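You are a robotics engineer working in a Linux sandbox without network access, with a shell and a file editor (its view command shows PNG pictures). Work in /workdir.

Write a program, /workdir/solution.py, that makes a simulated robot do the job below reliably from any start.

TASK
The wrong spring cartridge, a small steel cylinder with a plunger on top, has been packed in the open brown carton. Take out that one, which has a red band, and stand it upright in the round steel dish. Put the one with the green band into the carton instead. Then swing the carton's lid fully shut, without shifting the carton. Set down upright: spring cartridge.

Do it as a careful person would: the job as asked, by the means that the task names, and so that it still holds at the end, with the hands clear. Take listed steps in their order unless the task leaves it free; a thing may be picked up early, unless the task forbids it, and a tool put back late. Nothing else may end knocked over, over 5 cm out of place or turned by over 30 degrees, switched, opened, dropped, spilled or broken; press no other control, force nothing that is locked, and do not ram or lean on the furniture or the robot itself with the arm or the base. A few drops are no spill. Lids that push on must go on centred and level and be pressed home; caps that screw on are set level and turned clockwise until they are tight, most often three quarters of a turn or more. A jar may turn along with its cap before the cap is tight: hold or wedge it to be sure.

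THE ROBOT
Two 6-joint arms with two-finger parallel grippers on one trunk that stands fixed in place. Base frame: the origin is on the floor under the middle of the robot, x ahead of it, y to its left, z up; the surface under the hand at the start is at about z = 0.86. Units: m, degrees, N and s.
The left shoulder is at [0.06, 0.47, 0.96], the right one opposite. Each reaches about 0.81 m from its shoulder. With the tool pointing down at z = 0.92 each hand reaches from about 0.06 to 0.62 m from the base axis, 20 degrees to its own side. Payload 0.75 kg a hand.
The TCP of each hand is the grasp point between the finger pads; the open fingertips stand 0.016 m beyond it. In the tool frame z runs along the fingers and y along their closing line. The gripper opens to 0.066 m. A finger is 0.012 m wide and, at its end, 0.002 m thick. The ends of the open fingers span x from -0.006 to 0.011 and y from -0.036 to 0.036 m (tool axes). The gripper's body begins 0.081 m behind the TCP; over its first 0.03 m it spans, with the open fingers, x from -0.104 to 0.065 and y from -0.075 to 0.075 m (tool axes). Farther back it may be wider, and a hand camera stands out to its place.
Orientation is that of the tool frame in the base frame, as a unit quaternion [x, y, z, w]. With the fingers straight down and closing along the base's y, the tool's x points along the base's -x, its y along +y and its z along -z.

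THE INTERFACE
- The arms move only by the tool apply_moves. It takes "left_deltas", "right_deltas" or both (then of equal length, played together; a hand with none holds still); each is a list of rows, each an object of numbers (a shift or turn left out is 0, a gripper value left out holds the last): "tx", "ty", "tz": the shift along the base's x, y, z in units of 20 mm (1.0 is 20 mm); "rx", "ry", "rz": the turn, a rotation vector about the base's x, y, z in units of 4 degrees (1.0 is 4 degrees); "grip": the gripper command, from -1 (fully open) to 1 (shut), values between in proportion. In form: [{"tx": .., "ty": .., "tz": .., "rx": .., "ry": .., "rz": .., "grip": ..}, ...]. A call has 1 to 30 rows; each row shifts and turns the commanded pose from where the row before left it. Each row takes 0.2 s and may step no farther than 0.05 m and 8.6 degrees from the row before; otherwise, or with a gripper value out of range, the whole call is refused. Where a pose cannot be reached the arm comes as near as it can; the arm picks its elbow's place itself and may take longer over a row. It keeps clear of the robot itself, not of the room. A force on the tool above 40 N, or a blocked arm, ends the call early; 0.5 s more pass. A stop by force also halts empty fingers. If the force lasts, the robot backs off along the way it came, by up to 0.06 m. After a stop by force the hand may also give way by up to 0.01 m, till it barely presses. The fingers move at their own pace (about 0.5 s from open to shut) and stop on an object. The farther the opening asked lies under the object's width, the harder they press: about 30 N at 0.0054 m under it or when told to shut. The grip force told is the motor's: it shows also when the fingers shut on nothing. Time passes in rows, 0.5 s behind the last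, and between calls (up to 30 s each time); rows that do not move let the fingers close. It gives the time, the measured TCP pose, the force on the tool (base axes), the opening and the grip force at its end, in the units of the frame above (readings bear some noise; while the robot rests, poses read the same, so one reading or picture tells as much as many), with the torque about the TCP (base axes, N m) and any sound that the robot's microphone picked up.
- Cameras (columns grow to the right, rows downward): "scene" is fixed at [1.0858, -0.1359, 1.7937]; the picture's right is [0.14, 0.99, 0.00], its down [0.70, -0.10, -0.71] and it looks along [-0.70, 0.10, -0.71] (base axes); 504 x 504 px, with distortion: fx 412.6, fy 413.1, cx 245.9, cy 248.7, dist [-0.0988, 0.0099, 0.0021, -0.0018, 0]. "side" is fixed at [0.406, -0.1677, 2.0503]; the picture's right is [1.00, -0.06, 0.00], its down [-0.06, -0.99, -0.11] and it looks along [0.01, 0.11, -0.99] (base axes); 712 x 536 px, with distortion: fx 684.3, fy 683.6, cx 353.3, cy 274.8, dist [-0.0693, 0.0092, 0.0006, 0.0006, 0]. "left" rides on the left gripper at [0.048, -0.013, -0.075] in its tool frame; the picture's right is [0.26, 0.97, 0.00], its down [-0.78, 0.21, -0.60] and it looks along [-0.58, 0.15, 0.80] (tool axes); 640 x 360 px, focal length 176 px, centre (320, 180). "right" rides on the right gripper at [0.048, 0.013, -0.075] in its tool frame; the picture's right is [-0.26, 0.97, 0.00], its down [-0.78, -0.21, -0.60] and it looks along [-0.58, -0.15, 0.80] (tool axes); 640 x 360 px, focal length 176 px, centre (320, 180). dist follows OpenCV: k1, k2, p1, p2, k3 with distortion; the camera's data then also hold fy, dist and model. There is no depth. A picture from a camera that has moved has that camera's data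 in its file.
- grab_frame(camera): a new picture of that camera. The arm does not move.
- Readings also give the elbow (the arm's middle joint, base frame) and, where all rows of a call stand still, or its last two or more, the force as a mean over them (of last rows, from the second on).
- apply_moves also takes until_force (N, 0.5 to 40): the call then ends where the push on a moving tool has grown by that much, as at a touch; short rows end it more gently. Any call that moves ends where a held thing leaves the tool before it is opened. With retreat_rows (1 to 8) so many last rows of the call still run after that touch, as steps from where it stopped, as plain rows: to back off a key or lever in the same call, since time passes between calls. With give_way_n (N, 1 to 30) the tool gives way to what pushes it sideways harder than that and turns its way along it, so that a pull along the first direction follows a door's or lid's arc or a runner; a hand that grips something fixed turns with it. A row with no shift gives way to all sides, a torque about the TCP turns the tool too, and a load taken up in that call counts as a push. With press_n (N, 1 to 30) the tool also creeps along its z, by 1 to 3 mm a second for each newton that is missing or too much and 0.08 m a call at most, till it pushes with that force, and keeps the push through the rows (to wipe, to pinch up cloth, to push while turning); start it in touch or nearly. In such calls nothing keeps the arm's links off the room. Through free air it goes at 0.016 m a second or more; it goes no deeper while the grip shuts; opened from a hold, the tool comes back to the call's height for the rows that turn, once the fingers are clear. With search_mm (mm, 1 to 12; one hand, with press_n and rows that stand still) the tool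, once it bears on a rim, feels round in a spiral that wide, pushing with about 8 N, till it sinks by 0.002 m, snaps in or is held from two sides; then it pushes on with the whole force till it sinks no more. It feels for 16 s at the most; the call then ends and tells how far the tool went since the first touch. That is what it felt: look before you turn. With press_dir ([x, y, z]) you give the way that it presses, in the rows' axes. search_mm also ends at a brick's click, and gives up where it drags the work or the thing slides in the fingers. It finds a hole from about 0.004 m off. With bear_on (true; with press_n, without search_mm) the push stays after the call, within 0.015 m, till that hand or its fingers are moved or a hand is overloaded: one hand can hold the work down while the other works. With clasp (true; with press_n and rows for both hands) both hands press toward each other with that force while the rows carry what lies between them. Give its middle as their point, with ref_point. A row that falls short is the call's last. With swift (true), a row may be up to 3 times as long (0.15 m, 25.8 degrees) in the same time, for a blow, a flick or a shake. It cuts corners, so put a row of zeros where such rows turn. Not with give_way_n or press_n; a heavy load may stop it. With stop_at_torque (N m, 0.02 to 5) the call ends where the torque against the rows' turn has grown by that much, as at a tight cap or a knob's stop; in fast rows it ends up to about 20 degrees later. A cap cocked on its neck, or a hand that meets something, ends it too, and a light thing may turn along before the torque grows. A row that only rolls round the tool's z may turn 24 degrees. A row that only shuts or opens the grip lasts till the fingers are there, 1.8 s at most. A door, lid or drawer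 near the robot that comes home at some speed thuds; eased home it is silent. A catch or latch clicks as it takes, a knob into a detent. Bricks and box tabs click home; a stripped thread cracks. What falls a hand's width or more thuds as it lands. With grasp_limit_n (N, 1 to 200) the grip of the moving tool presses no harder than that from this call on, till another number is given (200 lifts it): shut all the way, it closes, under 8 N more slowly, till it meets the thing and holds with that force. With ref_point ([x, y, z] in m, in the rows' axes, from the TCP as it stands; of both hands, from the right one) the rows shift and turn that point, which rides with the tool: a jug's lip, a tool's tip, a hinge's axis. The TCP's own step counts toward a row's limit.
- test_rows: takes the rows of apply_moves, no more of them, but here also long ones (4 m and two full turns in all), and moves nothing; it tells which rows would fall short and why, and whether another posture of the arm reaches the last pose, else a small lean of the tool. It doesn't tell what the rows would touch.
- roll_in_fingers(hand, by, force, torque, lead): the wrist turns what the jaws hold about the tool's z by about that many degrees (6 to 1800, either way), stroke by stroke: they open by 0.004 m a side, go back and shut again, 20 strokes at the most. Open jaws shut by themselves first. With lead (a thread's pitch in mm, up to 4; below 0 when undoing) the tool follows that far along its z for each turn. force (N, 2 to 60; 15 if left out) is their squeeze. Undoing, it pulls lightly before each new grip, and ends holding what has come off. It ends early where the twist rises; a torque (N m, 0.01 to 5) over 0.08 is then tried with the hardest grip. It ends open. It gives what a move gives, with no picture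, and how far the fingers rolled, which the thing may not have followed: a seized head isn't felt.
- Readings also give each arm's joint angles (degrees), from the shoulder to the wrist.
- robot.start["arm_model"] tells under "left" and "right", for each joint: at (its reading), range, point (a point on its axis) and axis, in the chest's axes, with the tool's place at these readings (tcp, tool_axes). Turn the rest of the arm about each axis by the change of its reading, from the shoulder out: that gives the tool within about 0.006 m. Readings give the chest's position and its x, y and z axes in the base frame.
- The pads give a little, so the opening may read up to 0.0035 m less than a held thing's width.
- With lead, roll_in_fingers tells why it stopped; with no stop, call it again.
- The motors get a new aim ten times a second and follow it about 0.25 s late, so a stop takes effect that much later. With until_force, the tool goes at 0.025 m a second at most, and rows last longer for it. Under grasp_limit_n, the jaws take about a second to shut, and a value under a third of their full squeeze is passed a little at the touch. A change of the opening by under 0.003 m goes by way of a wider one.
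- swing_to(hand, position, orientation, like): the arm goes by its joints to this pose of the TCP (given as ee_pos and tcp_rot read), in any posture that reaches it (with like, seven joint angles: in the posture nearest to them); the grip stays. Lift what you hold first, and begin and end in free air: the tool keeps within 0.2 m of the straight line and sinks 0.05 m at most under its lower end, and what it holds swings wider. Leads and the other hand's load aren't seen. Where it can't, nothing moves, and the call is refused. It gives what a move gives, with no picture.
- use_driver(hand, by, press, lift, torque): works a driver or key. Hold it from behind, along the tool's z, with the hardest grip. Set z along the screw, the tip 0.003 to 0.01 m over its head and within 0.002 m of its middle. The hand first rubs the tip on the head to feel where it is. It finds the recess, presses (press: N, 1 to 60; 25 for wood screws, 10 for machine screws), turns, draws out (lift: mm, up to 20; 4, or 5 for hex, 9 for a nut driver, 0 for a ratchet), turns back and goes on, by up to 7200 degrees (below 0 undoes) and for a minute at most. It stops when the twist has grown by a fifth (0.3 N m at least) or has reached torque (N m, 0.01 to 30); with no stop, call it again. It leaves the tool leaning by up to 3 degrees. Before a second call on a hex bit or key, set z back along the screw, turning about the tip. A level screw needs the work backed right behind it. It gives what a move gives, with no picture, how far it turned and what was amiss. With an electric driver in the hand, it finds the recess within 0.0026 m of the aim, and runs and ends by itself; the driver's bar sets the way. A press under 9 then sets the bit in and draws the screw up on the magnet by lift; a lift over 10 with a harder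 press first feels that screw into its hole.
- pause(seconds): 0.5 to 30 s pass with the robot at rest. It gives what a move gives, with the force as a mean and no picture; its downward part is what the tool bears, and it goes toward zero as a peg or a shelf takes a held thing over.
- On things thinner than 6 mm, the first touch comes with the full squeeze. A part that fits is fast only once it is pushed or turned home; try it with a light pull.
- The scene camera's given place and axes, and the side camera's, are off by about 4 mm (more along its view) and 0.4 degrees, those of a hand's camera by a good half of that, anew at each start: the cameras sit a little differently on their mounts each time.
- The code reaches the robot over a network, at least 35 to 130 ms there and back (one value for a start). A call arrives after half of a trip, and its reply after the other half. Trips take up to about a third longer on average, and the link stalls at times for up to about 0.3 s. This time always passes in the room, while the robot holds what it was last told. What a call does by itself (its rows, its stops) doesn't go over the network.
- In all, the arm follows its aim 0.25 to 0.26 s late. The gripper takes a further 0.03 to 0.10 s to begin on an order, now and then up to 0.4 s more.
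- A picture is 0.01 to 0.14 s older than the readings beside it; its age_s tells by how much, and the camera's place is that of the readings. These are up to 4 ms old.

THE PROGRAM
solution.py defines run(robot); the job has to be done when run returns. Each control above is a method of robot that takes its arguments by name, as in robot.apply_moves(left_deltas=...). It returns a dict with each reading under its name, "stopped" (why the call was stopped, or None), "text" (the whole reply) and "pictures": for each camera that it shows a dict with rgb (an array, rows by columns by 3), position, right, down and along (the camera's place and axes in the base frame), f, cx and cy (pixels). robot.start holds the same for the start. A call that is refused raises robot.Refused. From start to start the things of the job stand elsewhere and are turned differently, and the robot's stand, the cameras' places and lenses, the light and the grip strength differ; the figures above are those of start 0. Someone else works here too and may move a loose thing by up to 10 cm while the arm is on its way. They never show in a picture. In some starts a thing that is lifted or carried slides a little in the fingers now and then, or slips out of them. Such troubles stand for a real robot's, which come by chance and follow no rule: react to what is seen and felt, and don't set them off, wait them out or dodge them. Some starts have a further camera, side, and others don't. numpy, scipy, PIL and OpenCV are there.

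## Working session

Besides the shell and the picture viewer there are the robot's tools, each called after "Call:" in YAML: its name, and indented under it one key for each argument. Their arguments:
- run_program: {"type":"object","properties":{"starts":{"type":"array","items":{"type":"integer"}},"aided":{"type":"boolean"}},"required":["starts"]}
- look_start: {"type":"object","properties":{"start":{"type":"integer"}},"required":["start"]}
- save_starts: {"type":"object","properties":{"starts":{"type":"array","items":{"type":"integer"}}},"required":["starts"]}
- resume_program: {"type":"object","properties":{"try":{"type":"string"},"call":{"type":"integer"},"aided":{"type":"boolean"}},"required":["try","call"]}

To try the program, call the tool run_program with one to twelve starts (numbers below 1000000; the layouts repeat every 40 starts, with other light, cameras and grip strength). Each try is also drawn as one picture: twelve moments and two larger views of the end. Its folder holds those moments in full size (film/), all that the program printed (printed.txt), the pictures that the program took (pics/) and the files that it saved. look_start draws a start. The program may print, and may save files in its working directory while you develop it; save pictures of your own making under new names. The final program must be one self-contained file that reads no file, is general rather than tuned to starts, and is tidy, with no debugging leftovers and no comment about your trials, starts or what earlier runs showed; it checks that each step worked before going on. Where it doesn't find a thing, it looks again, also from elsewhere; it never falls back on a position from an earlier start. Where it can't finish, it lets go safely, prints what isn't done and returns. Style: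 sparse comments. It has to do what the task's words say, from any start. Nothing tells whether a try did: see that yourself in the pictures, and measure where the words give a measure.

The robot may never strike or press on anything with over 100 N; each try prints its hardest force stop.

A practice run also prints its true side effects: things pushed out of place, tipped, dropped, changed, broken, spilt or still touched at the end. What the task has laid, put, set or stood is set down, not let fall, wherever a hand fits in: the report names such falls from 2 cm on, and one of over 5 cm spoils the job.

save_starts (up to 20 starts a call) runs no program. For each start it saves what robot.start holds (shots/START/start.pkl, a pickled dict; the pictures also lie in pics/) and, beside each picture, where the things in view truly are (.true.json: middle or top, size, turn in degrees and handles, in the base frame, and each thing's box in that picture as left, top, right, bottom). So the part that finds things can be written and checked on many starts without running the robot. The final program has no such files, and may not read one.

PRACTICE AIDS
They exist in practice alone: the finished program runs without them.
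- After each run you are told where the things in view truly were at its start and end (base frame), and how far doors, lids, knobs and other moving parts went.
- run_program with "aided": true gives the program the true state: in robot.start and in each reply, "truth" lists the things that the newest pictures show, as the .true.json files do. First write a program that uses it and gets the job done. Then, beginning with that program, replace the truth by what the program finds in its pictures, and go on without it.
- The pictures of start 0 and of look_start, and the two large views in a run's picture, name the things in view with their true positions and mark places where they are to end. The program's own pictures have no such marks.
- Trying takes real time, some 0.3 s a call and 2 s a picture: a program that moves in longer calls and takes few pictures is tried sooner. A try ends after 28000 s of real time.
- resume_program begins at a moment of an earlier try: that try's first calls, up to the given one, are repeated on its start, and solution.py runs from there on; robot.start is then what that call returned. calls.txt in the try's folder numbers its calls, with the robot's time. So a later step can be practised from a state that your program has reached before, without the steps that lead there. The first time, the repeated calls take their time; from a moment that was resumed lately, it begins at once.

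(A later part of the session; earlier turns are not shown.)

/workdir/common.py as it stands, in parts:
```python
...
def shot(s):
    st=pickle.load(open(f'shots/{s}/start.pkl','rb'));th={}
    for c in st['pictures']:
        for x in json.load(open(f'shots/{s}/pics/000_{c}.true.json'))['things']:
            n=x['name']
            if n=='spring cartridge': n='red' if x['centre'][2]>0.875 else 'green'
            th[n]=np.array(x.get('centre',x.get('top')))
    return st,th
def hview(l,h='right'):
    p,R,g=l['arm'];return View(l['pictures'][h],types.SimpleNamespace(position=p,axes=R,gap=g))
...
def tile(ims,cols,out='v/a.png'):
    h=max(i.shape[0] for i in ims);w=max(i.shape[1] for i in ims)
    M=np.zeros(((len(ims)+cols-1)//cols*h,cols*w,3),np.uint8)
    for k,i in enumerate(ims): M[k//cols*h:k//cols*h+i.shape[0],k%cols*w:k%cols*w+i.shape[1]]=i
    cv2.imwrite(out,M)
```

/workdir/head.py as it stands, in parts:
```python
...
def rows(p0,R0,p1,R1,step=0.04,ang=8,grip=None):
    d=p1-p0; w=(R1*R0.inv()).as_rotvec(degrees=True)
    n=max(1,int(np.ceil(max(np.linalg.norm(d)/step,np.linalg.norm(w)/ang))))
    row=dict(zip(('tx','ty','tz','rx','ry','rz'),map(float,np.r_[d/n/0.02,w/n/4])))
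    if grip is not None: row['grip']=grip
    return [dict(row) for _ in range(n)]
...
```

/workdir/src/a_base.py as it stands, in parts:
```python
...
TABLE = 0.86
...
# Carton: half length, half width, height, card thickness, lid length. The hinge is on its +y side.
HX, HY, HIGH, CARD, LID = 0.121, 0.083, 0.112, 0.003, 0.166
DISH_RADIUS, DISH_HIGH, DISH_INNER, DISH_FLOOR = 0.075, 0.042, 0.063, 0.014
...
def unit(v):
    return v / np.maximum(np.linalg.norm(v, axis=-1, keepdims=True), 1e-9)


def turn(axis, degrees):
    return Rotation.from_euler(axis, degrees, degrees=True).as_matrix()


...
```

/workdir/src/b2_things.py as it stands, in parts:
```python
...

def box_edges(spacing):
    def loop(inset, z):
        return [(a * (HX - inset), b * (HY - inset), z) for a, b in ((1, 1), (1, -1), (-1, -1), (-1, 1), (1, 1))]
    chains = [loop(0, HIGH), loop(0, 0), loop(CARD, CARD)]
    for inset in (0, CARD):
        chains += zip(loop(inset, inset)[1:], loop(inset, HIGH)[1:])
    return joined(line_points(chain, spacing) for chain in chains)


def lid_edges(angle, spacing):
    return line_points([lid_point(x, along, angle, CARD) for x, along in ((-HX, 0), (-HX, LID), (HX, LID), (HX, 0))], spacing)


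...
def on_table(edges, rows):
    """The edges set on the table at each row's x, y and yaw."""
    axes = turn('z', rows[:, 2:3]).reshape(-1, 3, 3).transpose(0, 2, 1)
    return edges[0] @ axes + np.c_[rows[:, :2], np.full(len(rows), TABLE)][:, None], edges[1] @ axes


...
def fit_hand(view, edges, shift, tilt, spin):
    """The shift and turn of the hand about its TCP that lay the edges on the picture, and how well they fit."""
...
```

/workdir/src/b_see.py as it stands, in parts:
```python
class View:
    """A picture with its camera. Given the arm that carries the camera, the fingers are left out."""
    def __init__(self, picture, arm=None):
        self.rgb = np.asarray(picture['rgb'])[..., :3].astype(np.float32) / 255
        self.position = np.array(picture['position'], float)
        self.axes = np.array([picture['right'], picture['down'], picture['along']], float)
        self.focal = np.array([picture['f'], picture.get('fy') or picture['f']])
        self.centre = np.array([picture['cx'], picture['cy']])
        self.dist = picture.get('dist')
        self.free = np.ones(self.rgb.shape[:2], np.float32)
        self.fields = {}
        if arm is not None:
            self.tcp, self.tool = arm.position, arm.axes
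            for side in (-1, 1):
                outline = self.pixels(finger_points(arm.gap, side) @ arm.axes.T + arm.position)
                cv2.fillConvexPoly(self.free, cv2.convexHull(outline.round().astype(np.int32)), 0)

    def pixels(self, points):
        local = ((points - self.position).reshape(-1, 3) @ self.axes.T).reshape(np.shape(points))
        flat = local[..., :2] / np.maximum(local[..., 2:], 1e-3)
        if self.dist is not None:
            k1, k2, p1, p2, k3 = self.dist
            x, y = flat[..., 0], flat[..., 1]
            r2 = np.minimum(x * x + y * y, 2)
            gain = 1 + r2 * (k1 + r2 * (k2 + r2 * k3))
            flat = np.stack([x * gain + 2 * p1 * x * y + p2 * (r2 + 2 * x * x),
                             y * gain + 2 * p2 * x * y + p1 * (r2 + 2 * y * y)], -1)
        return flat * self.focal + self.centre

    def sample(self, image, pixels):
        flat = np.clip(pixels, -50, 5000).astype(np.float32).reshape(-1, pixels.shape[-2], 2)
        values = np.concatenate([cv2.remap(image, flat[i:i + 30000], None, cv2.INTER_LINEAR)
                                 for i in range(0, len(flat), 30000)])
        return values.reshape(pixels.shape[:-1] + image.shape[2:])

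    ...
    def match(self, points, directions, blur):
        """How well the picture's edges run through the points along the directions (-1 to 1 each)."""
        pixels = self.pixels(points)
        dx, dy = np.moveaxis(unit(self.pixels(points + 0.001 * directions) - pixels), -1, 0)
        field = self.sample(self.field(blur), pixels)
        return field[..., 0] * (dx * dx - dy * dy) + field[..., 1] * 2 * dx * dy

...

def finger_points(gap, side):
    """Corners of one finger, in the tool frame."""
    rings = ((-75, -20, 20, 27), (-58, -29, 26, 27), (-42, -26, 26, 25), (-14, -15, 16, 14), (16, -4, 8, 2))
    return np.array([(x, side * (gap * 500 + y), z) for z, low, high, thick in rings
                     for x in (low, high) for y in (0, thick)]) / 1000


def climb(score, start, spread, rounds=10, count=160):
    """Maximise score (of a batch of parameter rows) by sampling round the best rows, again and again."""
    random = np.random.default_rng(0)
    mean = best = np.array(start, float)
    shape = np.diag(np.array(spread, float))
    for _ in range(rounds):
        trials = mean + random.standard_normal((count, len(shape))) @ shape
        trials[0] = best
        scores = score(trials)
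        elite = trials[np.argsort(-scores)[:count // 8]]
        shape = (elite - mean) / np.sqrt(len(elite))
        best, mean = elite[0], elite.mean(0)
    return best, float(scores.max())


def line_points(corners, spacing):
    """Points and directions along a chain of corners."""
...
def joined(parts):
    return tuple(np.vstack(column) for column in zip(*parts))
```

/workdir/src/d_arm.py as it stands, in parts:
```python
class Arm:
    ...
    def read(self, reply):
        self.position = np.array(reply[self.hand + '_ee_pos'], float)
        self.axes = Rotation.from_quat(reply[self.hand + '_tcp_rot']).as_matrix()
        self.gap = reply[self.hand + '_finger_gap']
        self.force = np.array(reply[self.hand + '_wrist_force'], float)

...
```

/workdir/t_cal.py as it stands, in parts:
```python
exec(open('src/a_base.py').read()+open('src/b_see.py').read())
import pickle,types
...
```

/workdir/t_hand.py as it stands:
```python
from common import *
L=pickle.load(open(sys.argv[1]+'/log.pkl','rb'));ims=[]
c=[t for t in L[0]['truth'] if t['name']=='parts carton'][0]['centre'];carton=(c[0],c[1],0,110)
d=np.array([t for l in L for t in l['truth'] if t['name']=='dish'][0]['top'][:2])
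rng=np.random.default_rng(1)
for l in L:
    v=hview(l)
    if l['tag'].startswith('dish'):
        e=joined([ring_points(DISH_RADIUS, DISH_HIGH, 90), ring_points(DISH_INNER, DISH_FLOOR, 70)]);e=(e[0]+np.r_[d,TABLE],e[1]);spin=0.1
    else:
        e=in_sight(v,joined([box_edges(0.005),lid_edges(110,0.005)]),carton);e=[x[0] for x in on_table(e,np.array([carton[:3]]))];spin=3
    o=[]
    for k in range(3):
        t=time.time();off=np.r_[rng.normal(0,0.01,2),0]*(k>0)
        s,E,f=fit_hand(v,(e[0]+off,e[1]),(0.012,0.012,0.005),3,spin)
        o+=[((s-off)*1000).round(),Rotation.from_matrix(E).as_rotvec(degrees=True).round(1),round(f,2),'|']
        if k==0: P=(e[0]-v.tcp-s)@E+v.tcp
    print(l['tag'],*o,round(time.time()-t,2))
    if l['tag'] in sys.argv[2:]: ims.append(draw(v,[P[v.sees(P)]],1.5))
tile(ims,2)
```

View /workdir/v/a.png

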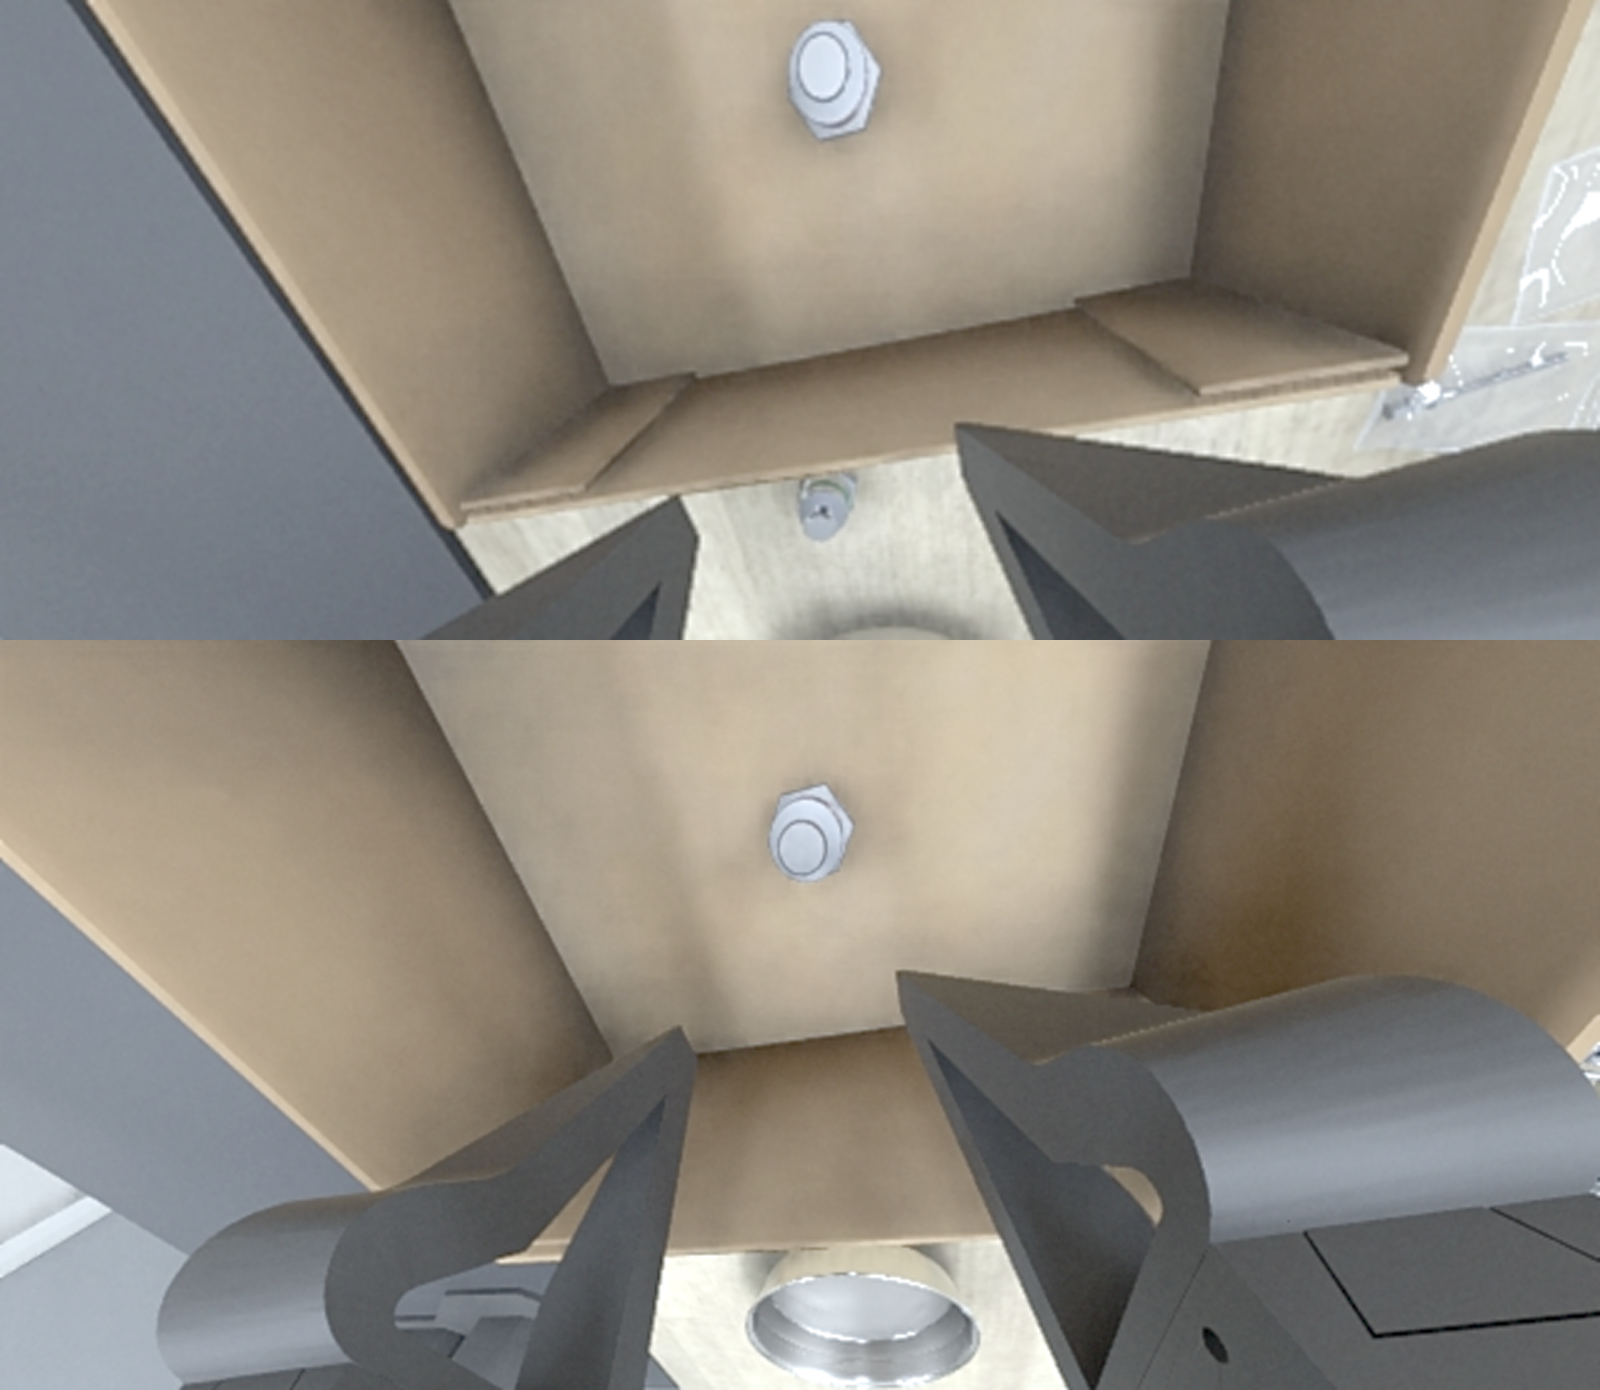

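```bash
cd /workdir; cat > z.py <<'EOF'
from common import *
L=pickle.load(open('runs/009_start2/log.pkl','rb'))
sets={}
for l in L:
    g=l['arm'][2]
    if g>0.045: sets.setdefault(0.0497,[]).append(hview(l))
    elif l['tag'][:3] in('red','dis'): sets.setdefault(0.019,[]).append(hview(l))
sil={}
for g,vs in sets.items():
    st=np.array([v.rgb for v in vs]);m=(st.max(-1).max(0)<0.36)&((st[...,0]-st[...,2]).max(0)<0.06)
    m=cv2.morphologyEx(m.astype(np.uint8),cv2.MORPH_OPEN,np.ones((3,3)));sil[g]=m
    if g<0.03: m[:175,280:335]=0
v0=sets[0.0497][0]
def mask(rings,g):
    m=np.zeros((360,640),np.uint8)
    for side in(-1,1):
        for a,b in zip(rings[:-1],rings[1:]):
            P=np.array([(x,side*(g*500+y),z) for z,lo,hi,th in(a,b) for x in(lo,hi) for y in(0,th)])/1000
            cv2.fillConvexPoly(m,cv2.convexHull(v0.pixels(P@v0.tool.T+v0.tcp).round().astype(np.int32)),1)
    return m
R0=np.array(((-75,-20,20,27),(-58,-29,26,27),(-42,-26,26,25),(-28,-20,19,19),(16,-4,8,2)),float)
def cost(R): return sum(((sil[g]>mask(R,g)).sum()*6+(sil[g]<mask(R,g)).sum()) for g in sil)
best=R0;c=cost(R0);print(c)
for it in range(25):
    for i in range(5):
        for j in range(4):
            for d in(-3,-1,1,3):
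                R=best.copy();R[i,j]+=d;k=cost(R)
                if k<c: best,c=R,k
print(best,c)
ims=[]
for g in sil:
    im=(sets[g][4].rgb**0.6*255).astype(np.uint8)[...,::-1].copy()
    cv2.drawContours(im,cv2.findContours(mask(best,g),0,1)[0],-1,(0,255,255),1);ims+=[im,np.dstack([sil[g]*255]*3)]
tile(ims,2)
EOF
OMP_NUM_THREADS=1 python z.py
```

```text
60202
[[-75.   0.  16.  25.]
 [-53. -16.  27.  24.]
 [-48. -12.  26.  25.]
 [-33.  -9.  17.  20.]
 [ 11.  -3.   8.   2.]] 34549
```

View /workdir/v/a.png

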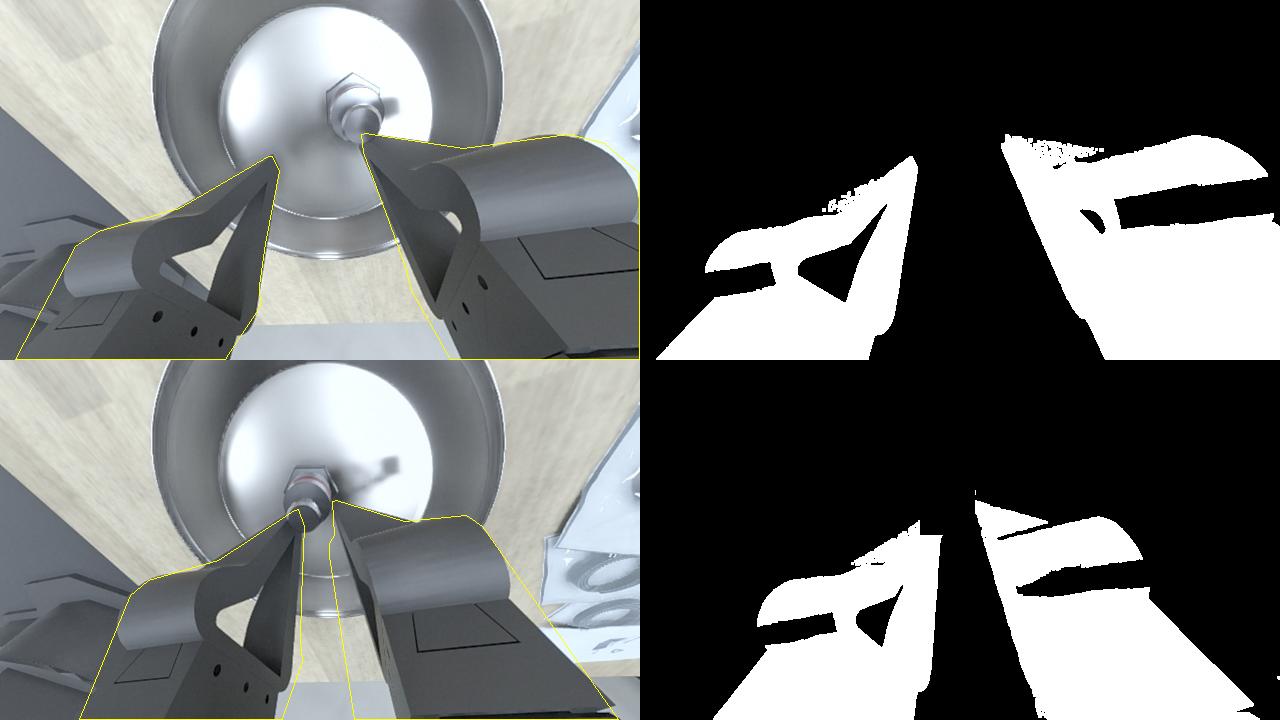

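```bash
cd /workdir; python - <<'EOF'
p='src/b_see.py';s=open(p).read()
a=s.index("            for side in (-1, 1):\n                outline");b=s.index("    def pixels")
s=s[:a]+'''            for piece in finger_pieces(arm.gap):
                outline = self.pixels(piece @ arm.axes.T + arm.position)
                cv2.fillConvexPoly(self.free, cv2.convexHull(outline.round().astype(np.int32)), 0)

'''+s[b:]
a=s.index("def finger_points");b=s.index("def climb")
s=s[:a]+'''def finger_pieces(gap):
    """Corners of convex pieces that cover the fingers in the hand camera's picture (tool frame)."""
    rings = ((-75, -2, 18, 26), (-53, -14, 27, 25), (-47, -12, 27, 25), (-33, -9, 18, 20), (13, -3, 8, 2))
    return [np.array([(x, side * (gap * 500 + y), z) for z, low, high, thick in pair
                      for x in (low, high) for y in (0.5, thick + 1)]) / 1000
            for side in (-1, 1) for pair in zip(rings, rings[1:])]


'''+s[b:]
open(p,'w').write(s)
EOF
cat > z.py <<'EOF'
from common import *
L=pickle.load(open('runs/009_start2/log.pkl','rb'));carton=(0.45,-0.05,0,110)
V=[hview(l) for l in L if l['tag'] in('red_top','red_mid','red_hover','red_low','red_up','box_top','box_open','box_up')]
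D=dict(xo=.121,xi=.118,fo=.083,fi=.080,bi=.080,hf=.112,hs=.112,ti=.077,tx=.08,ht=.108)
def model(D):
    d=types.SimpleNamespace(**D);z=0.003;ch=[]
    for a in(-1,1):
        ch+=[[(a*d.xo,-d.fo,d.hs),(a*d.xo,.083,d.hs)],[(a*d.xi,-d.fo,d.hs),(a*d.xi,.083,d.hs)],
             [(a*d.tx,-d.ti,d.ht),(a*d.tx,-d.ti,z),(a*d.xi,-d.ti,z),(a*d.xi,d.bi,z),(a*d.xi,d.bi,d.hs)],[(a*d.xi,-d.ti,z),(a*d.xi,-d.ti,d.ht)]]
    ch+=[[(-d.xi,-d.fo,d.hf),(d.xi,-d.fo,d.hf)],[(-d.tx,-d.fi,z),(d.tx,-d.fi,z)],[(-d.xi,d.bi,z),(d.xi,d.bi,z)]]
    e=joined(line_points(c,0.005) for c in ch);return e[0]+(0.45,-0.05,TABLE),e[1]
def sc(v,e,blur=0.7):
    def f(rows):
        B=Rotation.from_rotvec(rows[:,3:],degrees=True).as_matrix()
        return v.match((e[0]-v.position-rows[:,None,:3])@B+v.position,e[1]@B,blur).sum(1)
    return f
e=model(D);P=[]
for v in V:
    s,E,f=fit_hand(v,e,(0.012,0.012,0.005),3,3);pv=v.position-v.tcp
    P.append(np.r_[s-pv+E@pv,Rotation.from_matrix(E).as_rotvec(degrees=True)])
sp=np.array([.001,.001,.001,.4,.4,.4])
for it in range(3):
    for k in D:
        res=[]
        for dv in np.array([-3,-1.5,-0.7,0,0.7,1.5,3])*(3 if k in('tx','ht') and it==0 else 1)/1000:
            e=model({**D,k:D[k]+dv});r=[climb(sc(v,e),p,sp,6,64) for v,p in zip(V,P)]
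            res.append((sum(x[1] for x in r),dv,[x[0] for x in r]))
        b=max(res,key=lambda r:r[0]);D[k]+=b[1];P=b[2]
    print(b[0],{k:round(x*1000,1) for k,x in D.items()})
for v,p in zip(V,P):
    E=Rotation.from_rotvec(p[3:],degrees=True).as_matrix();pv=v.position-v.tcp;print((p[:3]+pv-E@pv)*1000,p[3:])
EOF
OMP_NUM_THREADS=1 python z.py
```

```text
973.084450005252 {'xo': np.float64(118.0), 'xi': np.float64(118.0), 'fo': np.float64(81.5), 'fi': np.float64(80.0), 'bi': np.float64(80.7), 'hf': np.float64(112.0), 'hs': np.float64(112.7), 'ti': np.float64(77.0), 'tx': np.float64(80.0), 'ht': np.float64(112.5)}
1009.7445005255954 {'xo': np.float64(118.0), 'xi': np.float64(118.0), 'fo': np.float64(81.5), 'fi': np.float64(80.0), 'bi': np.float64(80.7), 'hf': np.float64(112.0), 'hs': np.float64(115.7), 'ti': np.float64(77.0), 'tx': np.float64(79.3), 'ht': np.float64(111.0)}
1069.0693235260599 {'xo': np.float64(118.7), 'xi': np.float64(117.3), 'fo': np.float64(84.5), 'fi': np.float64(80.0), 'bi': np.float64(80.7), 'hf': np.float64(111.3), 'hs': np.float64(117.2), 'ti': np.float64(77.0), 'tx': np.float64(79.3), 'ht': np.float64(111.0)}
[12.3  -9.86  3.38] [2.92 6.6  3.09]
[ 3.   -4.68  4.25] [1.28 4.15 3.28]
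[ 0.93 -6.05  0.  ] [1.04 4.42 2.92]
[-0.15 -2.67  2.64] [0.48 2.78 3.75]
[10.64 -8.71  3.56] [2.75 6.38 2.68]
[10.45 -9.19  3.48] [2.62 6.1  3.22]
[-0.29 -5.09  2.29] [1.21 2.68 3.28]
[10.92 -8.89  3.4 ] [2.73 6.49 2.76]
```

```bash
cd /workdir; cat > z.py <<'EOF'
from common import *
L={l['tag']:l for l in pickle.load(open('runs/009_start2/log.pkl','rb'))}
v=hview(L['red_top'])
# cross-sections at several image rows
g=(v.rgb*255).astype(int)
for row in(10,80):
    print(row)
    for x0 in ({10:(86,196,436,545),80:(140,221,430,516)}[row],):
        for x in x0: print(x,g[row,x:x+16,0],g[row,x:x+16,2])
for col in (260,330,350):
    print(col,g[95:155,col,0])
im=(np.clip(v.rgb**0.55*1.1,0,1)*255).astype(np.uint8)[...,::-1]
tile([cv2.resize(im[y:y+80,x:x+100],None,fx=8,fy=8,interpolation=cv2.INTER_CUBIC) for x,y in((185,100),(385,65),(440,65),(60,0))],2)
EOF
OMP_NUM_THREADS=1 python z.py
```

```text
10
86 [ 63  51  27  20  23  23  20  44 107 145 147 143 143 142 125 120] [ 77  64  37  27  30  28  18  31  81 107 103  97  97  96  81  77]
196 [44 42 40 37 34 34 31 28 41 69 73 74 76 75 76 77] [28 26 25 24 22 22 20 16 27 53 54 54 56 55 54 56]
436 [61 57 56 56 55 55 46 31 28 30 33 36 38 40 43 43] [44 42 40 41 41 42 34 21 19 21 23 25 26 25 26 27]
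545 [ 92 109 139 141 139 138 138 135 138 156 167 162 160 159 158 155] [ 56  70  97  97  94  93  93  93  99 126 146 144 143 143 141 139]
80
140 [ 23  71 136 144 141 141 134 121 115 113 110 108 106 105 103 103] [ 15  48 101 101  95  96  90  79  74  73  71  70  68  66  64  66]
221 [63 62 58 54 52 50 48 46 44 42 39 37 46 77 78 77] [39 39 36 34 34 32 31 29 29 29 27 23 31 61 61 58]
430 [37 37 29 20 21 23 23 26 25 25 27 29 30 30 32 33] [29 29 22 13 14 16 17 17 17 17 17 18 19 19 21 21]
516 [ 73  77  79 105 140 139 138 137 134 136 152 148 146 148 150 152] [ 48  49  49  69  98  95  93  93  92 101 127 130 130 133 136 137]
260 [ 75  74  72  72  70  69  68  67  67  66  66  67  66  64  62  61  60  59  57  55  54  55  57  55  32  29  31  33  36  37  41  44  48  51  54  56  58  59  58  45  34  34
  41  44  47  47  54  60  62  66  73  78  80  84  88  89  90  93 115 130]
330 [ 92  91  89  86  87  85  83  81  78  78  76  77  78  50  33  37  38  40  43  47  50  52  57  63  64  67  69  70  71  73  76  79  81  81  83  84  86  86  88  87  87  88
  89  89  90  89  89 100 128 138 127 127 129 125 126 119 118 118 124 129]
350 [ 87  86  83  81  80  77  77  75  75  55  35  37  39  40  43  47  51  54  56  60  62  66  69  70  73  77  77  78  80  81  83  83  82  84  86  86  87  88  89  89  92  96
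  94  94 104 117 118 128 168 164 160 157 158 159 157 161 161 159 156 156]
```

View /workdir/v/a.png

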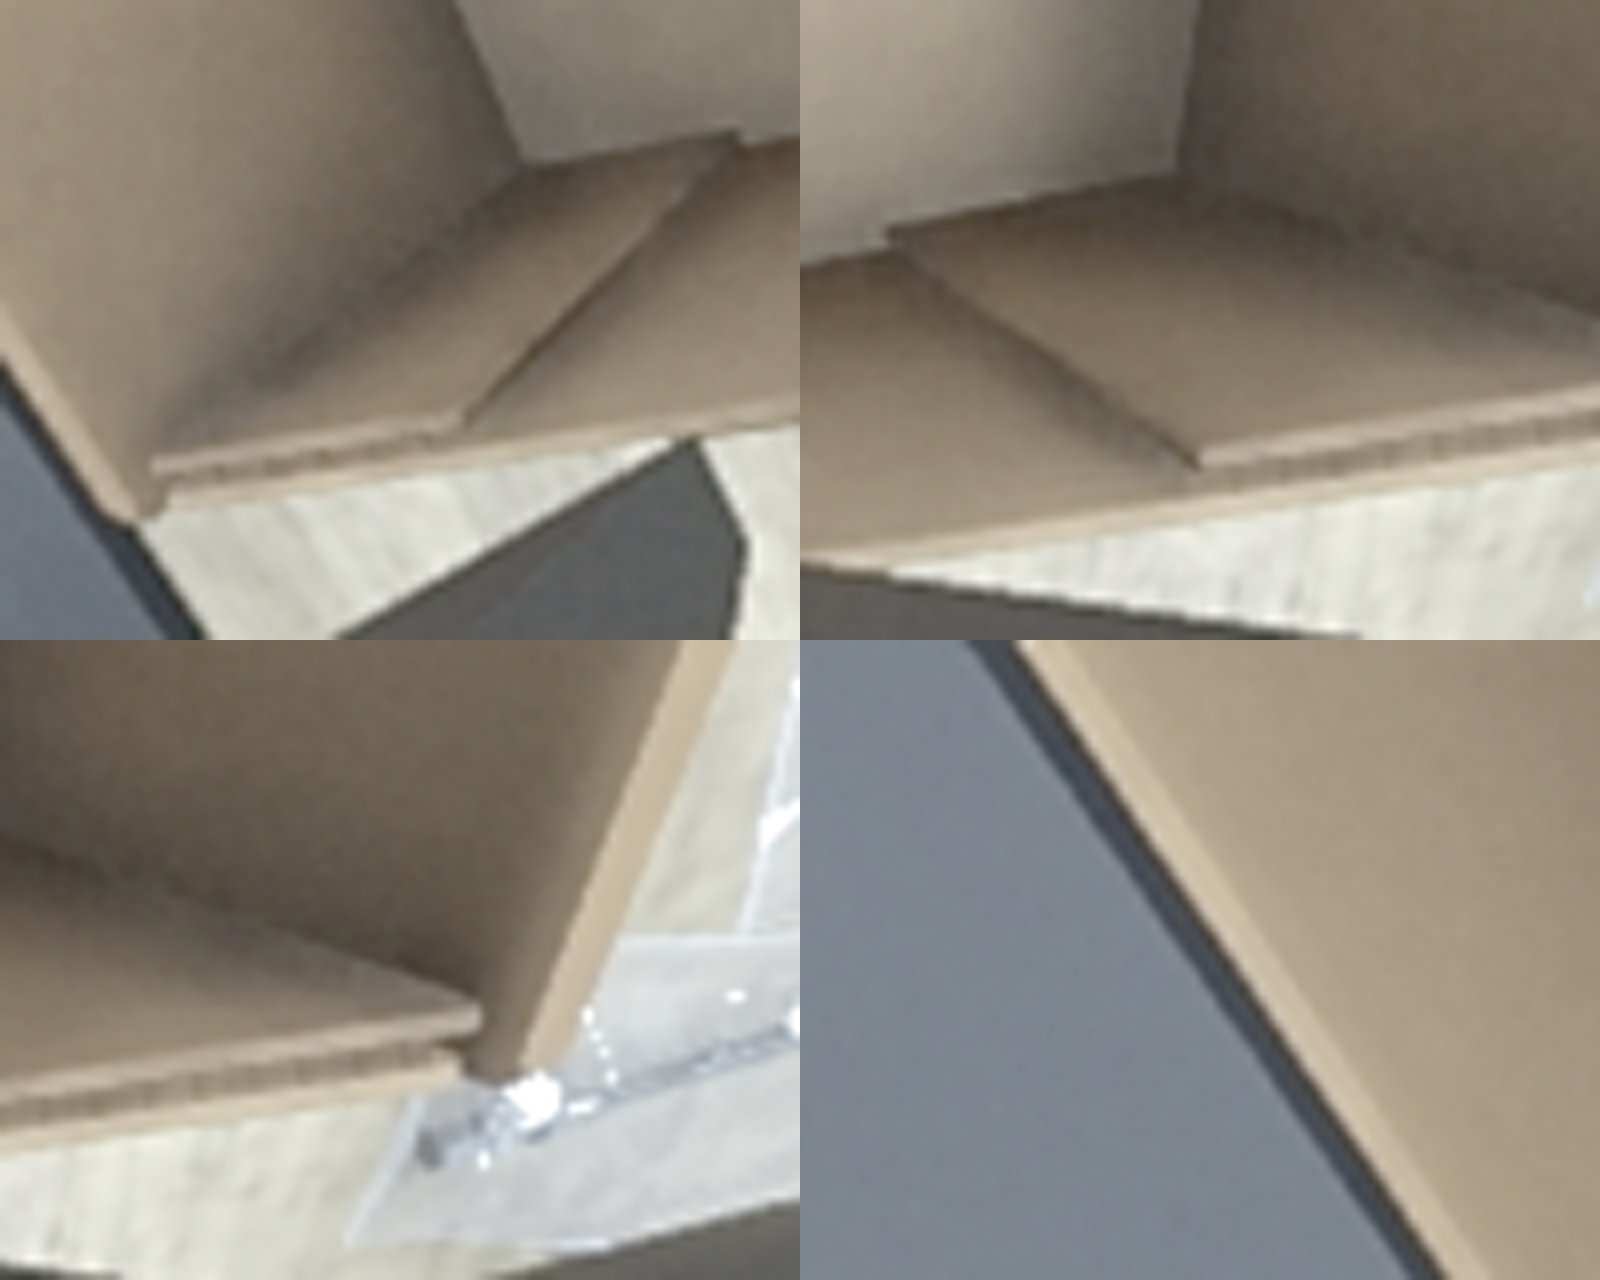

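```bash
cd /workdir; cat > z.py <<'EOF'
from common import *
L={l['tag']:l for l in pickle.load(open('runs/009_start2/log.pkl','rb'))}
v=hview(L['red_top'])
names='xi ty tx th fh fi hs xo fo'.split();d0=np.array([.118,.077,.08,.108,.108,.08,.112,.121,.083])
def res(p,pri):
    xi,ty,tx,th,fh,fi,hs,xo,fo=p[6:];z=.003
    E=Rotation.from_rotvec(p[3:6],degrees=True).as_matrix()
    def px(P): return v.pixels((np.array(P,float)+(0.45,-0.05,TABLE)-v.tcp-p[:3])@E+v.tcp)
    pts=[((-xi,-ty,z),(250.4,120.2)),((-tx,-ty,z),(276.8,115.8)),((-tx,-ty,th),(242.3,150.9)),((-xi,-ty,th),(203.6,156.9)),((-xi,-fo,fh),(205.3,163.6)),
    ((xi,-ty,z),(431.3,86.1)),((tx,-ty,z),(395.6,93.4)),((tx,-ty,th),(434.6,120.8)),((xi,-ty,th),(499.6,110.2)),((xi,-fo,fh),(497.7,119.3)),((xi,-fo,hs),(504.6,119.3)),((xo,-fo,hs),(509.3,118.6)),((0,0.001,0.043),(60+822/3.2-.35,67/3.2-.35))]
    r=[px(a)-b for a,b in pts]
    def ln(a,b,*qs):
        a,b=px([a,b]);n=unit(b-a)[::-1]*(1,-1);r.append([(np.array(q)-a)@n for q in qs])
    for x,h,a,b in((-xo,hs,93.8,141.1),(-xi,hs,99.6,146.5),(-xi,z,204.2,233.2),(xi,z,442,431.9),(xi,hs,546.2,519),(xo,hs,553.7,525.3)):
        ln((x,-.08,h),(x,0,h),(a,10),(b,80))
    ln((-.1,-fi,z),(.1,-fi,z),(330,107.9),(350,103.9));ln((-.1,-fo,fh),(.1,-fo,fh),(350,142.3));ln((-.1,-fi,fh),(.1,-fi,fh),(350,138.8),(330,142.3))
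    return np.concatenate(r+[(p[6:]-d0)/pri])
for pri in(np.array([9,9,9,9,9,9,.1,.1,.1])/1000,np.array([9,9,9,9,9,9,9,.1,9])/1000,np.array([9,9,9,9,9,9,.1,9,9])/1000):
    o=least_squares(res,np.r_[np.zeros(6),d0],args=(pri,),x_scale='jac')
    print(o.x[:3]*1000,o.x[3:6],dict(zip(names,(o.x[6:]*1000).round(1).tolist())),o.cost,o.fun.round(1))
EOF
OMP_NUM_THREADS=1 python z.py
```

```text
[ 0.7  -5.59  1.69] [1.25 3.53 3.53] {'xi': 116.7, 'ty': 77.4, 'tx': 76.4, 'th': 107.2, 'fh': 109.1, 'fi': 80.5, 'hs': 112.0, 'xo': 121.0, 'fo': 83.0} 15.822471421627464 [-1.   1.1 -0.3  0.4  0.9 -0.1 -0.2  0.3  0.3 -0.2  1.1  0.3  0.1 -0.   0.3 -0.5  0.3 -0.3  1.2 -0.3 -2.5  1.   0.3  0.6  0.4 -1.  -0.4  0.   0.6  0.4 -1.9 -1.2  1.7
  1.4 -1.1 -1.1  0.7  0.3  0.6  0.8 -0.8 -0.3 -0.7 -0.1  0.  -0.4 -0.1  0.1  0.1  0.4 -0.3 -0.2]
[ 1.39 -5.92  6.63] [1.39 3.72 3.47] {'xi': 117.5, 'ty': 78.1, 'tx': 77.3, 'th': 111.1, 'fh': 113.2, 'fi': 81.2, 'hs': 116.9, 'xo': 121.0, 'fo': 83.3} 5.476889943180197 [ 0.2  0.6  0.2 -0.   0.4  0.  -0.   0.3  0.1 -0.5 -0.   0.1 -0.2 -0.3  0.4 -0.4 -0.  -0.1  1.3 -0.7 -1.4  1.  -0.   0.8  0.6 -0.1 -0.3  0.1 -0.3 -0.5 -0.1  0.3  0.2
  0.3 -0.2 -0.2  0.1 -0.   0.3  0.5 -1.1 -0.1 -0.5 -0.1  0.1 -0.3  0.3  0.6  0.1  0.5 -0.   0. ]
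[ 0.74 -4.62 -3.78] [1.39 3.71 3.48] {'xi': 112.5, 'ty': 74.5, 'tx': 74.0, 'th': 106.4, 'fh': 108.4, 'fi': 77.5, 'hs': 112.0, 'xo': 115.8, 'fo': 79.5} 5.714246164850604 [ 0.2  0.6  0.2 -0.   0.4  0.  -0.   0.3  0.1 -0.5 -0.   0.1 -0.2 -0.3  0.4 -0.4 -0.  -0.1  1.3 -0.7 -1.5  1.  -0.   0.8  0.5 -0.1 -0.2  0.1 -0.3 -0.4 -0.1  0.2  0.2
  0.3 -0.2 -0.2  0.1 -0.   0.3  0.5 -1.1 -0.1 -0.5 -0.6 -0.3 -0.7 -0.2  0.  -0.3  0.  -0.6 -0.4]
```

```bash
cd /workdir; cat > z.py <<'EOF'
from common import *
acc=[];
xs=np.arange(-0.14,0.1401,0.00025);ys=np.arange(0.10,-0.1001,-0.00025)
G=np.stack(np.meshgrid(xs,ys),-1)
for s in range(40):
    st,th=shot(s);v=View(st['pictures']['side']);c=np.r_[th['parts carton'][:2],0,110]
    if np.linalg.norm(v.position[:2]-c[:2])>0.3: continue
    e=line_points([(a*0.119,b*0.081,0.112) for a,b in((1,1),(1,-1),(-1,-1),(-1,1),(1,1))],0.004)
    row,f=climb(lambda r:v.match(*on_table(e,r),1.5).mean(1),c[:3],(0.006,0.006,0.5),10,100)
    P=np.concatenate([G,np.full(G.shape[:2]+(1,),0.112)],-1)@turn('z',row[2]).T+np.r_[row[:2],TABLE]
    acc.append(v.sample(v.rgb,v.pixels(P)));print(s,v.position,round(f,2),end='; ')
A=np.mean(acc,0);im=(A**0.7*255).astype(np.uint8)[...,::-1].copy()
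for x in(-.121,-.115,.115,.121): im[380:420,int(round((x+.14)/.00025))]=(0,0,255)
for y in(-.083,-.077,.077,.083): im[int(round((.1-y)/.00025)),540:580]=(0,0,255)
cv2.imwrite('v/a.png',im)
p=A[300:500,:,0].mean(0)
print();print([(round(x*1000),int(q*255)) for x,q in zip(xs[::4],p[::4]) if .108<abs(x)<.128])
p=A[:,400:700,0].mean(1)
print([(round(x*1000),int(q*255)) for x,q in zip(ys[::4],p[::4]) if .07<abs(x)<.09])
EOF
OMP_NUM_THREADS=1 python z.py
```

```text
0 [ 0.41 -0.17  2.05] 0.88; 1 [0.39 0.13 2.04] 0.82; 2 [ 0.16 -0.02  2.03] 0.9; 3 [0.6  0.07 2.05] 0.84; 4 [ 0.74 -0.01  1.98] 0.9; 5 [0.64 0.05 2.07] 0.96; 8 [ 0.71 -0.06  2.01] 0.91; 10 [ 0.68 -0.2   2.08] 0.89; 12 [ 0.64 -0.03  2.02] 0.93; 14 [ 0.39 -0.23  2.04] 0.91; 15 [ 0.22 -0.03  2.04] 0.93; 16 [0.51 0.02 2.04] 0.82; 17 [ 0.54 -0.23  2.02] 0.89; 18 [0.3  0.01 2.05] 0.93; 19 [0.42 0.12 2.06] 0.83; 20 [ 0.39 -0.29  2.02] 0.87; 24 [ 0.28 -0.01  2.05] 0.89; 25 [0.44 0.05 2.08] 0.87; 26 [ 0.69 -0.15  2.04] 0.93; 27 [ 0.23 -0.01  2.04] 0.9; 28 [ 0.63 -0.08  2.01] 0.91; 29 [ 0.37 -0.22  2.04] 0.89; 30 [ 0.17 -0.    2.04] 0.84; 31 [ 0.74 -0.11  1.98] 0.89; 32 [ 0.51 -0.01  2.06] 0.94; 35 [0.58 0.01 2.04] 0.92; 36 [ 0.66 -0.15  2.03] 0.89; 37 [ 0.46 -0.04  2.06] 0.9; 38 [ 0.36 -0.16  2.04] 0.87; 39 [ 0.39 -0.05  2.08] 0.93; 
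[(-127, 119), (-126, 118), (-125, 117), (-124, 116), (-123, 114), (-122, 113), (-121, 111), (-120, 113), (-119, 121), (-118, 134), (-117, 145), (-116, 146), (-115, 140), (-114, 130), (-113, 122), (-112, 116), (-111, 112), (-110, 110), (-109, 109), (108, 80), (109, 80), (110, 81), (111, 81), (112, 83), (113, 85), (114, 90), (115, 99), (116, 113), (117, 131), (118, 145), (119, 149), (120, 146), (121, 143), (122, 145), (123, 151), (124, 158), (125, 163), (126, 164), (127, 162)]
[(89, 116), (88, 116), (87, 115), (86, 115), (85, 115), (84, 116), (83, 118), (82, 120), (81, 119), (80, 113), (79, 104), (78, 97), (77, 93), (76, 91), (75, 91), (74, 91), (73, 92), (72, 93), (71, 94), (-70, 87), (-71, 87), (-72, 87), (-73, 88), (-74, 90), (-75, 94), (-76, 100), (-77, 110), (-78, 125), (-79, 139), (-80, 145), (-81, 141), (-82, 135), (-83, 133), (-84, 132), (-85, 133), (-86, 133), (-87, 134), (-88, 135), (-89, 137)]
```

View /workdir/v/a.png

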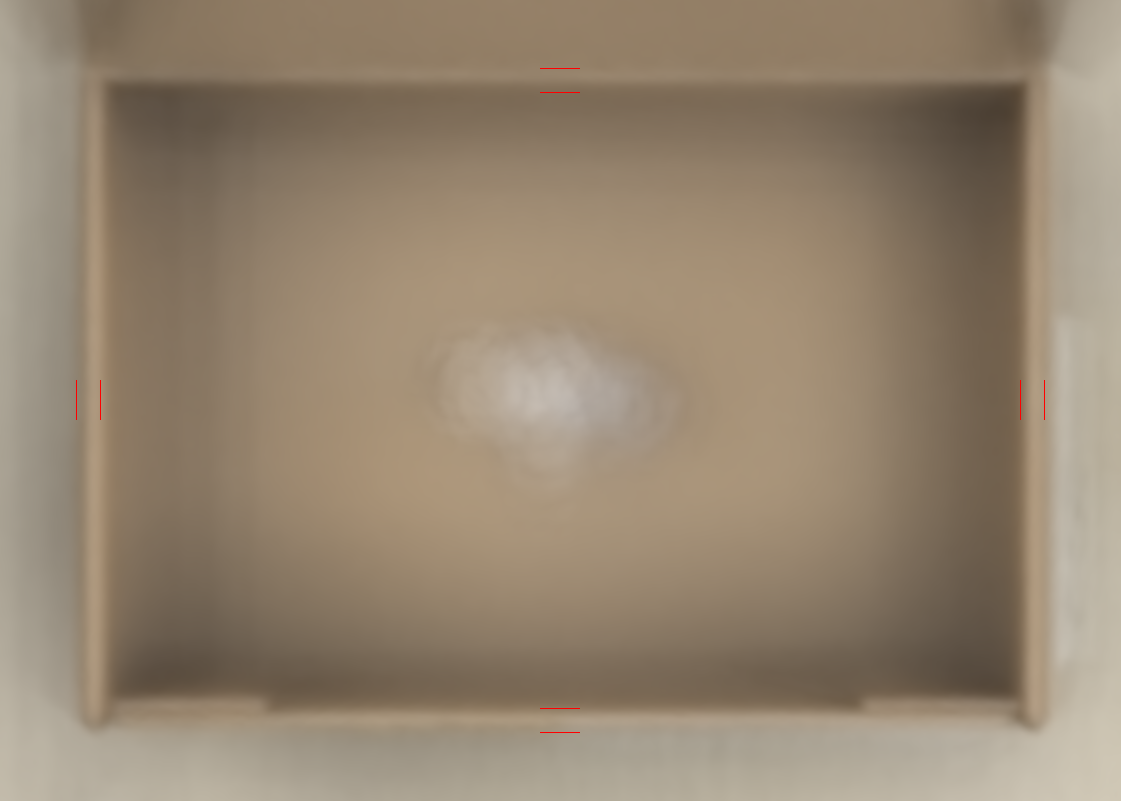

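```bash
cd /workdir; python - <<'EOF'
p='src/b2_things.py';s=open(p).read()
a=s.index('def box_edges');b=s.index('def lid_edges')
s=s[:a]+'''def box_edges(spacing):
    """The box's rims, corners and floor edges. Tabs line the front corners, and the end walls stand a little higher."""
    x, y, z, tab = HX - CARD, HY - CARD, HIGH + CARD, HY - 2 * CARD
    half = [[(0, -HY, 0), (HX, -HY, 0), (HX, HY, 0), (0, HY, 0)],
            [(HX, -HY, 0), (HX, -HY, z), (HX, HY, z), (HX, HY, 0)],
            [(tab, -tab, CARD), (x, -tab, CARD), (x, y, CARD), (0, y, CARD)],
            [(x, -HY, z), (x, HY, z)], [(x, y, CARD), (x, y, HIGH)], [(0, y, HIGH), (x, y, HIGH)],
            [(0, -HY, HIGH), (x, -HY, HIGH)], [(0, -y, CARD), (tab, -y, CARD)]]
    return joined(line_points(np.array(chain) * (side, 1, 1), spacing) for chain in half for side in (-1, 1))


'''+s[b:]
open(p,'w').write(s)
p='src/a_base.py';s=open(p).read()
s=s.replace("HX, HY, HIGH, CARD, LID = 0.121, 0.083, 0.112, 0.003, 0.166","HX, HY, HIGH, CARD, LID = 0.119, 0.0825, 0.112, 0.003, 0.166")
open(p,'w').write(s)
EOF
OMP_NUM_THREADS=1 python t_hand.py runs/009_start2 red_top red_mid red_hover box_low
```

```text
red_top [ 6. -7.  1.] [2.  4.9 3.2] 0.82 | [ 6. -7.  1.] [1.9 4.9 3.2] 0.82 | [ 5. -7.  1.] [1.9 4.8 3.2] 0.82 | 0.47
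red_mid [ 1. -4.  3.] [1.  3.7 2.9] 0.83 | [ 7. -6.  2.] [1.7 5.3 3. ] 0.85 | [ 1. -3.  3.] [0.6 3.6 3.3] 0.84 | 0.46
red_hover [ 5. -6.  1.] [1.7 4.8 2.7] 0.81 | [ 5. -6.  1.] [1.7 4.9 3. ] 0.8 | [ 5. -6.  1.] [1.7 4.9 2.8] 0.81 | 0.53
red_low [10.  7. 10.] [0.1 3.  3.8] 0.64 | [ 8.  9. 10.] [-0.4  2.2  4.4] 0.64 | [ 8.  9. 10.] [-0.4  2.2  4.4] 0.63 | 0.54
red_shut [-6. -6.  2.] [1.1 0.9 2.4] 0.92 | [-6. -6.  2.] [1.  0.9 2.4] 0.91 | [-6. -6.  1.] [1.  0.8 2.4] 0.91 | 0.55
red_up [ 1. -8.  3.] [2.2 3.8 3.2] 0.78 | [ 1. -8.  2.] [2.2 3.7 3.4] 0.78 | [ 2. -8.  2.] [2.2 3.8 3.3] 0.78 | 0.58
dish_top [ 1.  5. -0.] [ 1.5  3.3 -0. ] 0.69 | [ 0.  5. -0.] [ 1.4  3.  -0. ] 0.69 | [-0.  5. -0.] [1.5 2.8 0. ] 0.68 | 0.19
dish_hover [-0.  3.  1.] [-0.   2.6 -0. ] 0.86 | [ 0. -0.  1.] [ 3.   2.9 -0. ] 0.88 | [ 0. -0.  1.] [3.  2.9 0. ] 0.88 | 0.2
dish_low [ 0. -1.  1.] [3.4 2.4 0. ] 0.94 | [ 0. -1.  1.] [3.3 2.5 0. ] 0.94 | [ 0. -1.  1.] [3.4 2.4 0. ] 0.94 | 0.22
dish_open [ 0. -0.  1.] [2.7 2.5 0. ] 0.93 | [ 0. -0.  1.] [2.8 2.5 0. ] 0.93 | [ 0. -0.  1.] [2.7 2.5 0. ] 0.93 | 0.2
dish_up [1. 4. 1.] [ 2.1  3.3 -0. ] 0.81 | [2. 4. 1.] [ 1.8  3.6 -0. ] 0.81 | [2. 4. 1.] [ 1.9  3.6 -0. ] 0.8 | 0.19
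green_top [-2. -6.  2.] [1.8 4.4 3.1] 0.77 | [-2. -6.  2.] [1.8 4.4 3.1] 0.78 | [-62.  -1.   2.] [ 1.8 -0.8 -9. ] 0.43 | 0.71
green_mid [-4. -7. -2.] [2.7 4.1 2.4] 0.7 | [-9. -7. -2.] [2.7 3.5 1.2] 0.71 | [-4. -7. -2.] [2.8 4.1 2.4] 0.69 | 0.56
green_hover [ 30. -24. -14.] [14.9  1.4 -7.1] 0.57 | [ 15. -30.  -9.] [ 14.3   1.6 -14.2] 0.42 | [  9. -28.   7.] [10.3  2.  -7.1] 0.48 | 0.54
green_low [ -5. -40.  19.] [ 6.9  1.  -1.6] 0.6 | [  0. -40.  20.] [ 6.4  1.6 -1.3] 0.59 | [  5. -40.  19.] [ 6.7  1.5 -1.5] 0.58 | 0.47
green_shut [ 55. -50.  23.] [ 9.8  3.5 -6.7] 0.34 | [ 38. -41.  16.] [  9.7  -2.  -11.8] 0.36 | [-55.  41.  17.] [ 2.5 -7.9  1.1] 0.19 | 0.47
green_up [-9. -3. -1.] [2.  2.3 1.5] 0.8 | [-4. -4.  0.] [2.  3.8 2.3] 0.78 | [-11.  -4.   1.] [1.7 1.4 1. ] 0.8 | 0.66
box_top [11. -8.  1.] [2.2 6.1 3. ] 0.82 | [ 2. -7.  2.] [1.8 3.7 3.7] 0.82 | [ 6. -8.  1.] [1.9 5.  3.3] 0.82 | 0.58
box_hover [ 7. -8.  1.] [1.2 5.5 3.2] 0.74 | [ 7. -8.  1.] [1.5 5.5 3.3] 0.73 | [ 8. -8.  0.] [1.4 5.9 3.3] 0.73 | 0.52
box_low [-5. -6.  2.] [1.1 1.  2.5] 0.86 | [ 1. -7.  1.] [1.3 3.2 2.9] 0.86 | [ 16. -12.   9.] [1.3 5.2 2.3] 0.69 | 0.54
box_open [-0. -5.  1.] [0.7 2.8 3.7] 0.89 | [10.  7. 10.] [0.2 2.8 3.7] 0.63 | [ 6. 14. 12.] [-2.   0.9  6.5] 0.55 | 0.55
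box_up [ 2. -5.  3.] [1.3 4.2 3.5] 0.87 | [ 2. -5.  3.] [1.3 4.2 3.5] 0.87 | [ 2. -5.  3.] [1.3 4.1 3.5] 0.87 | 0.61
```

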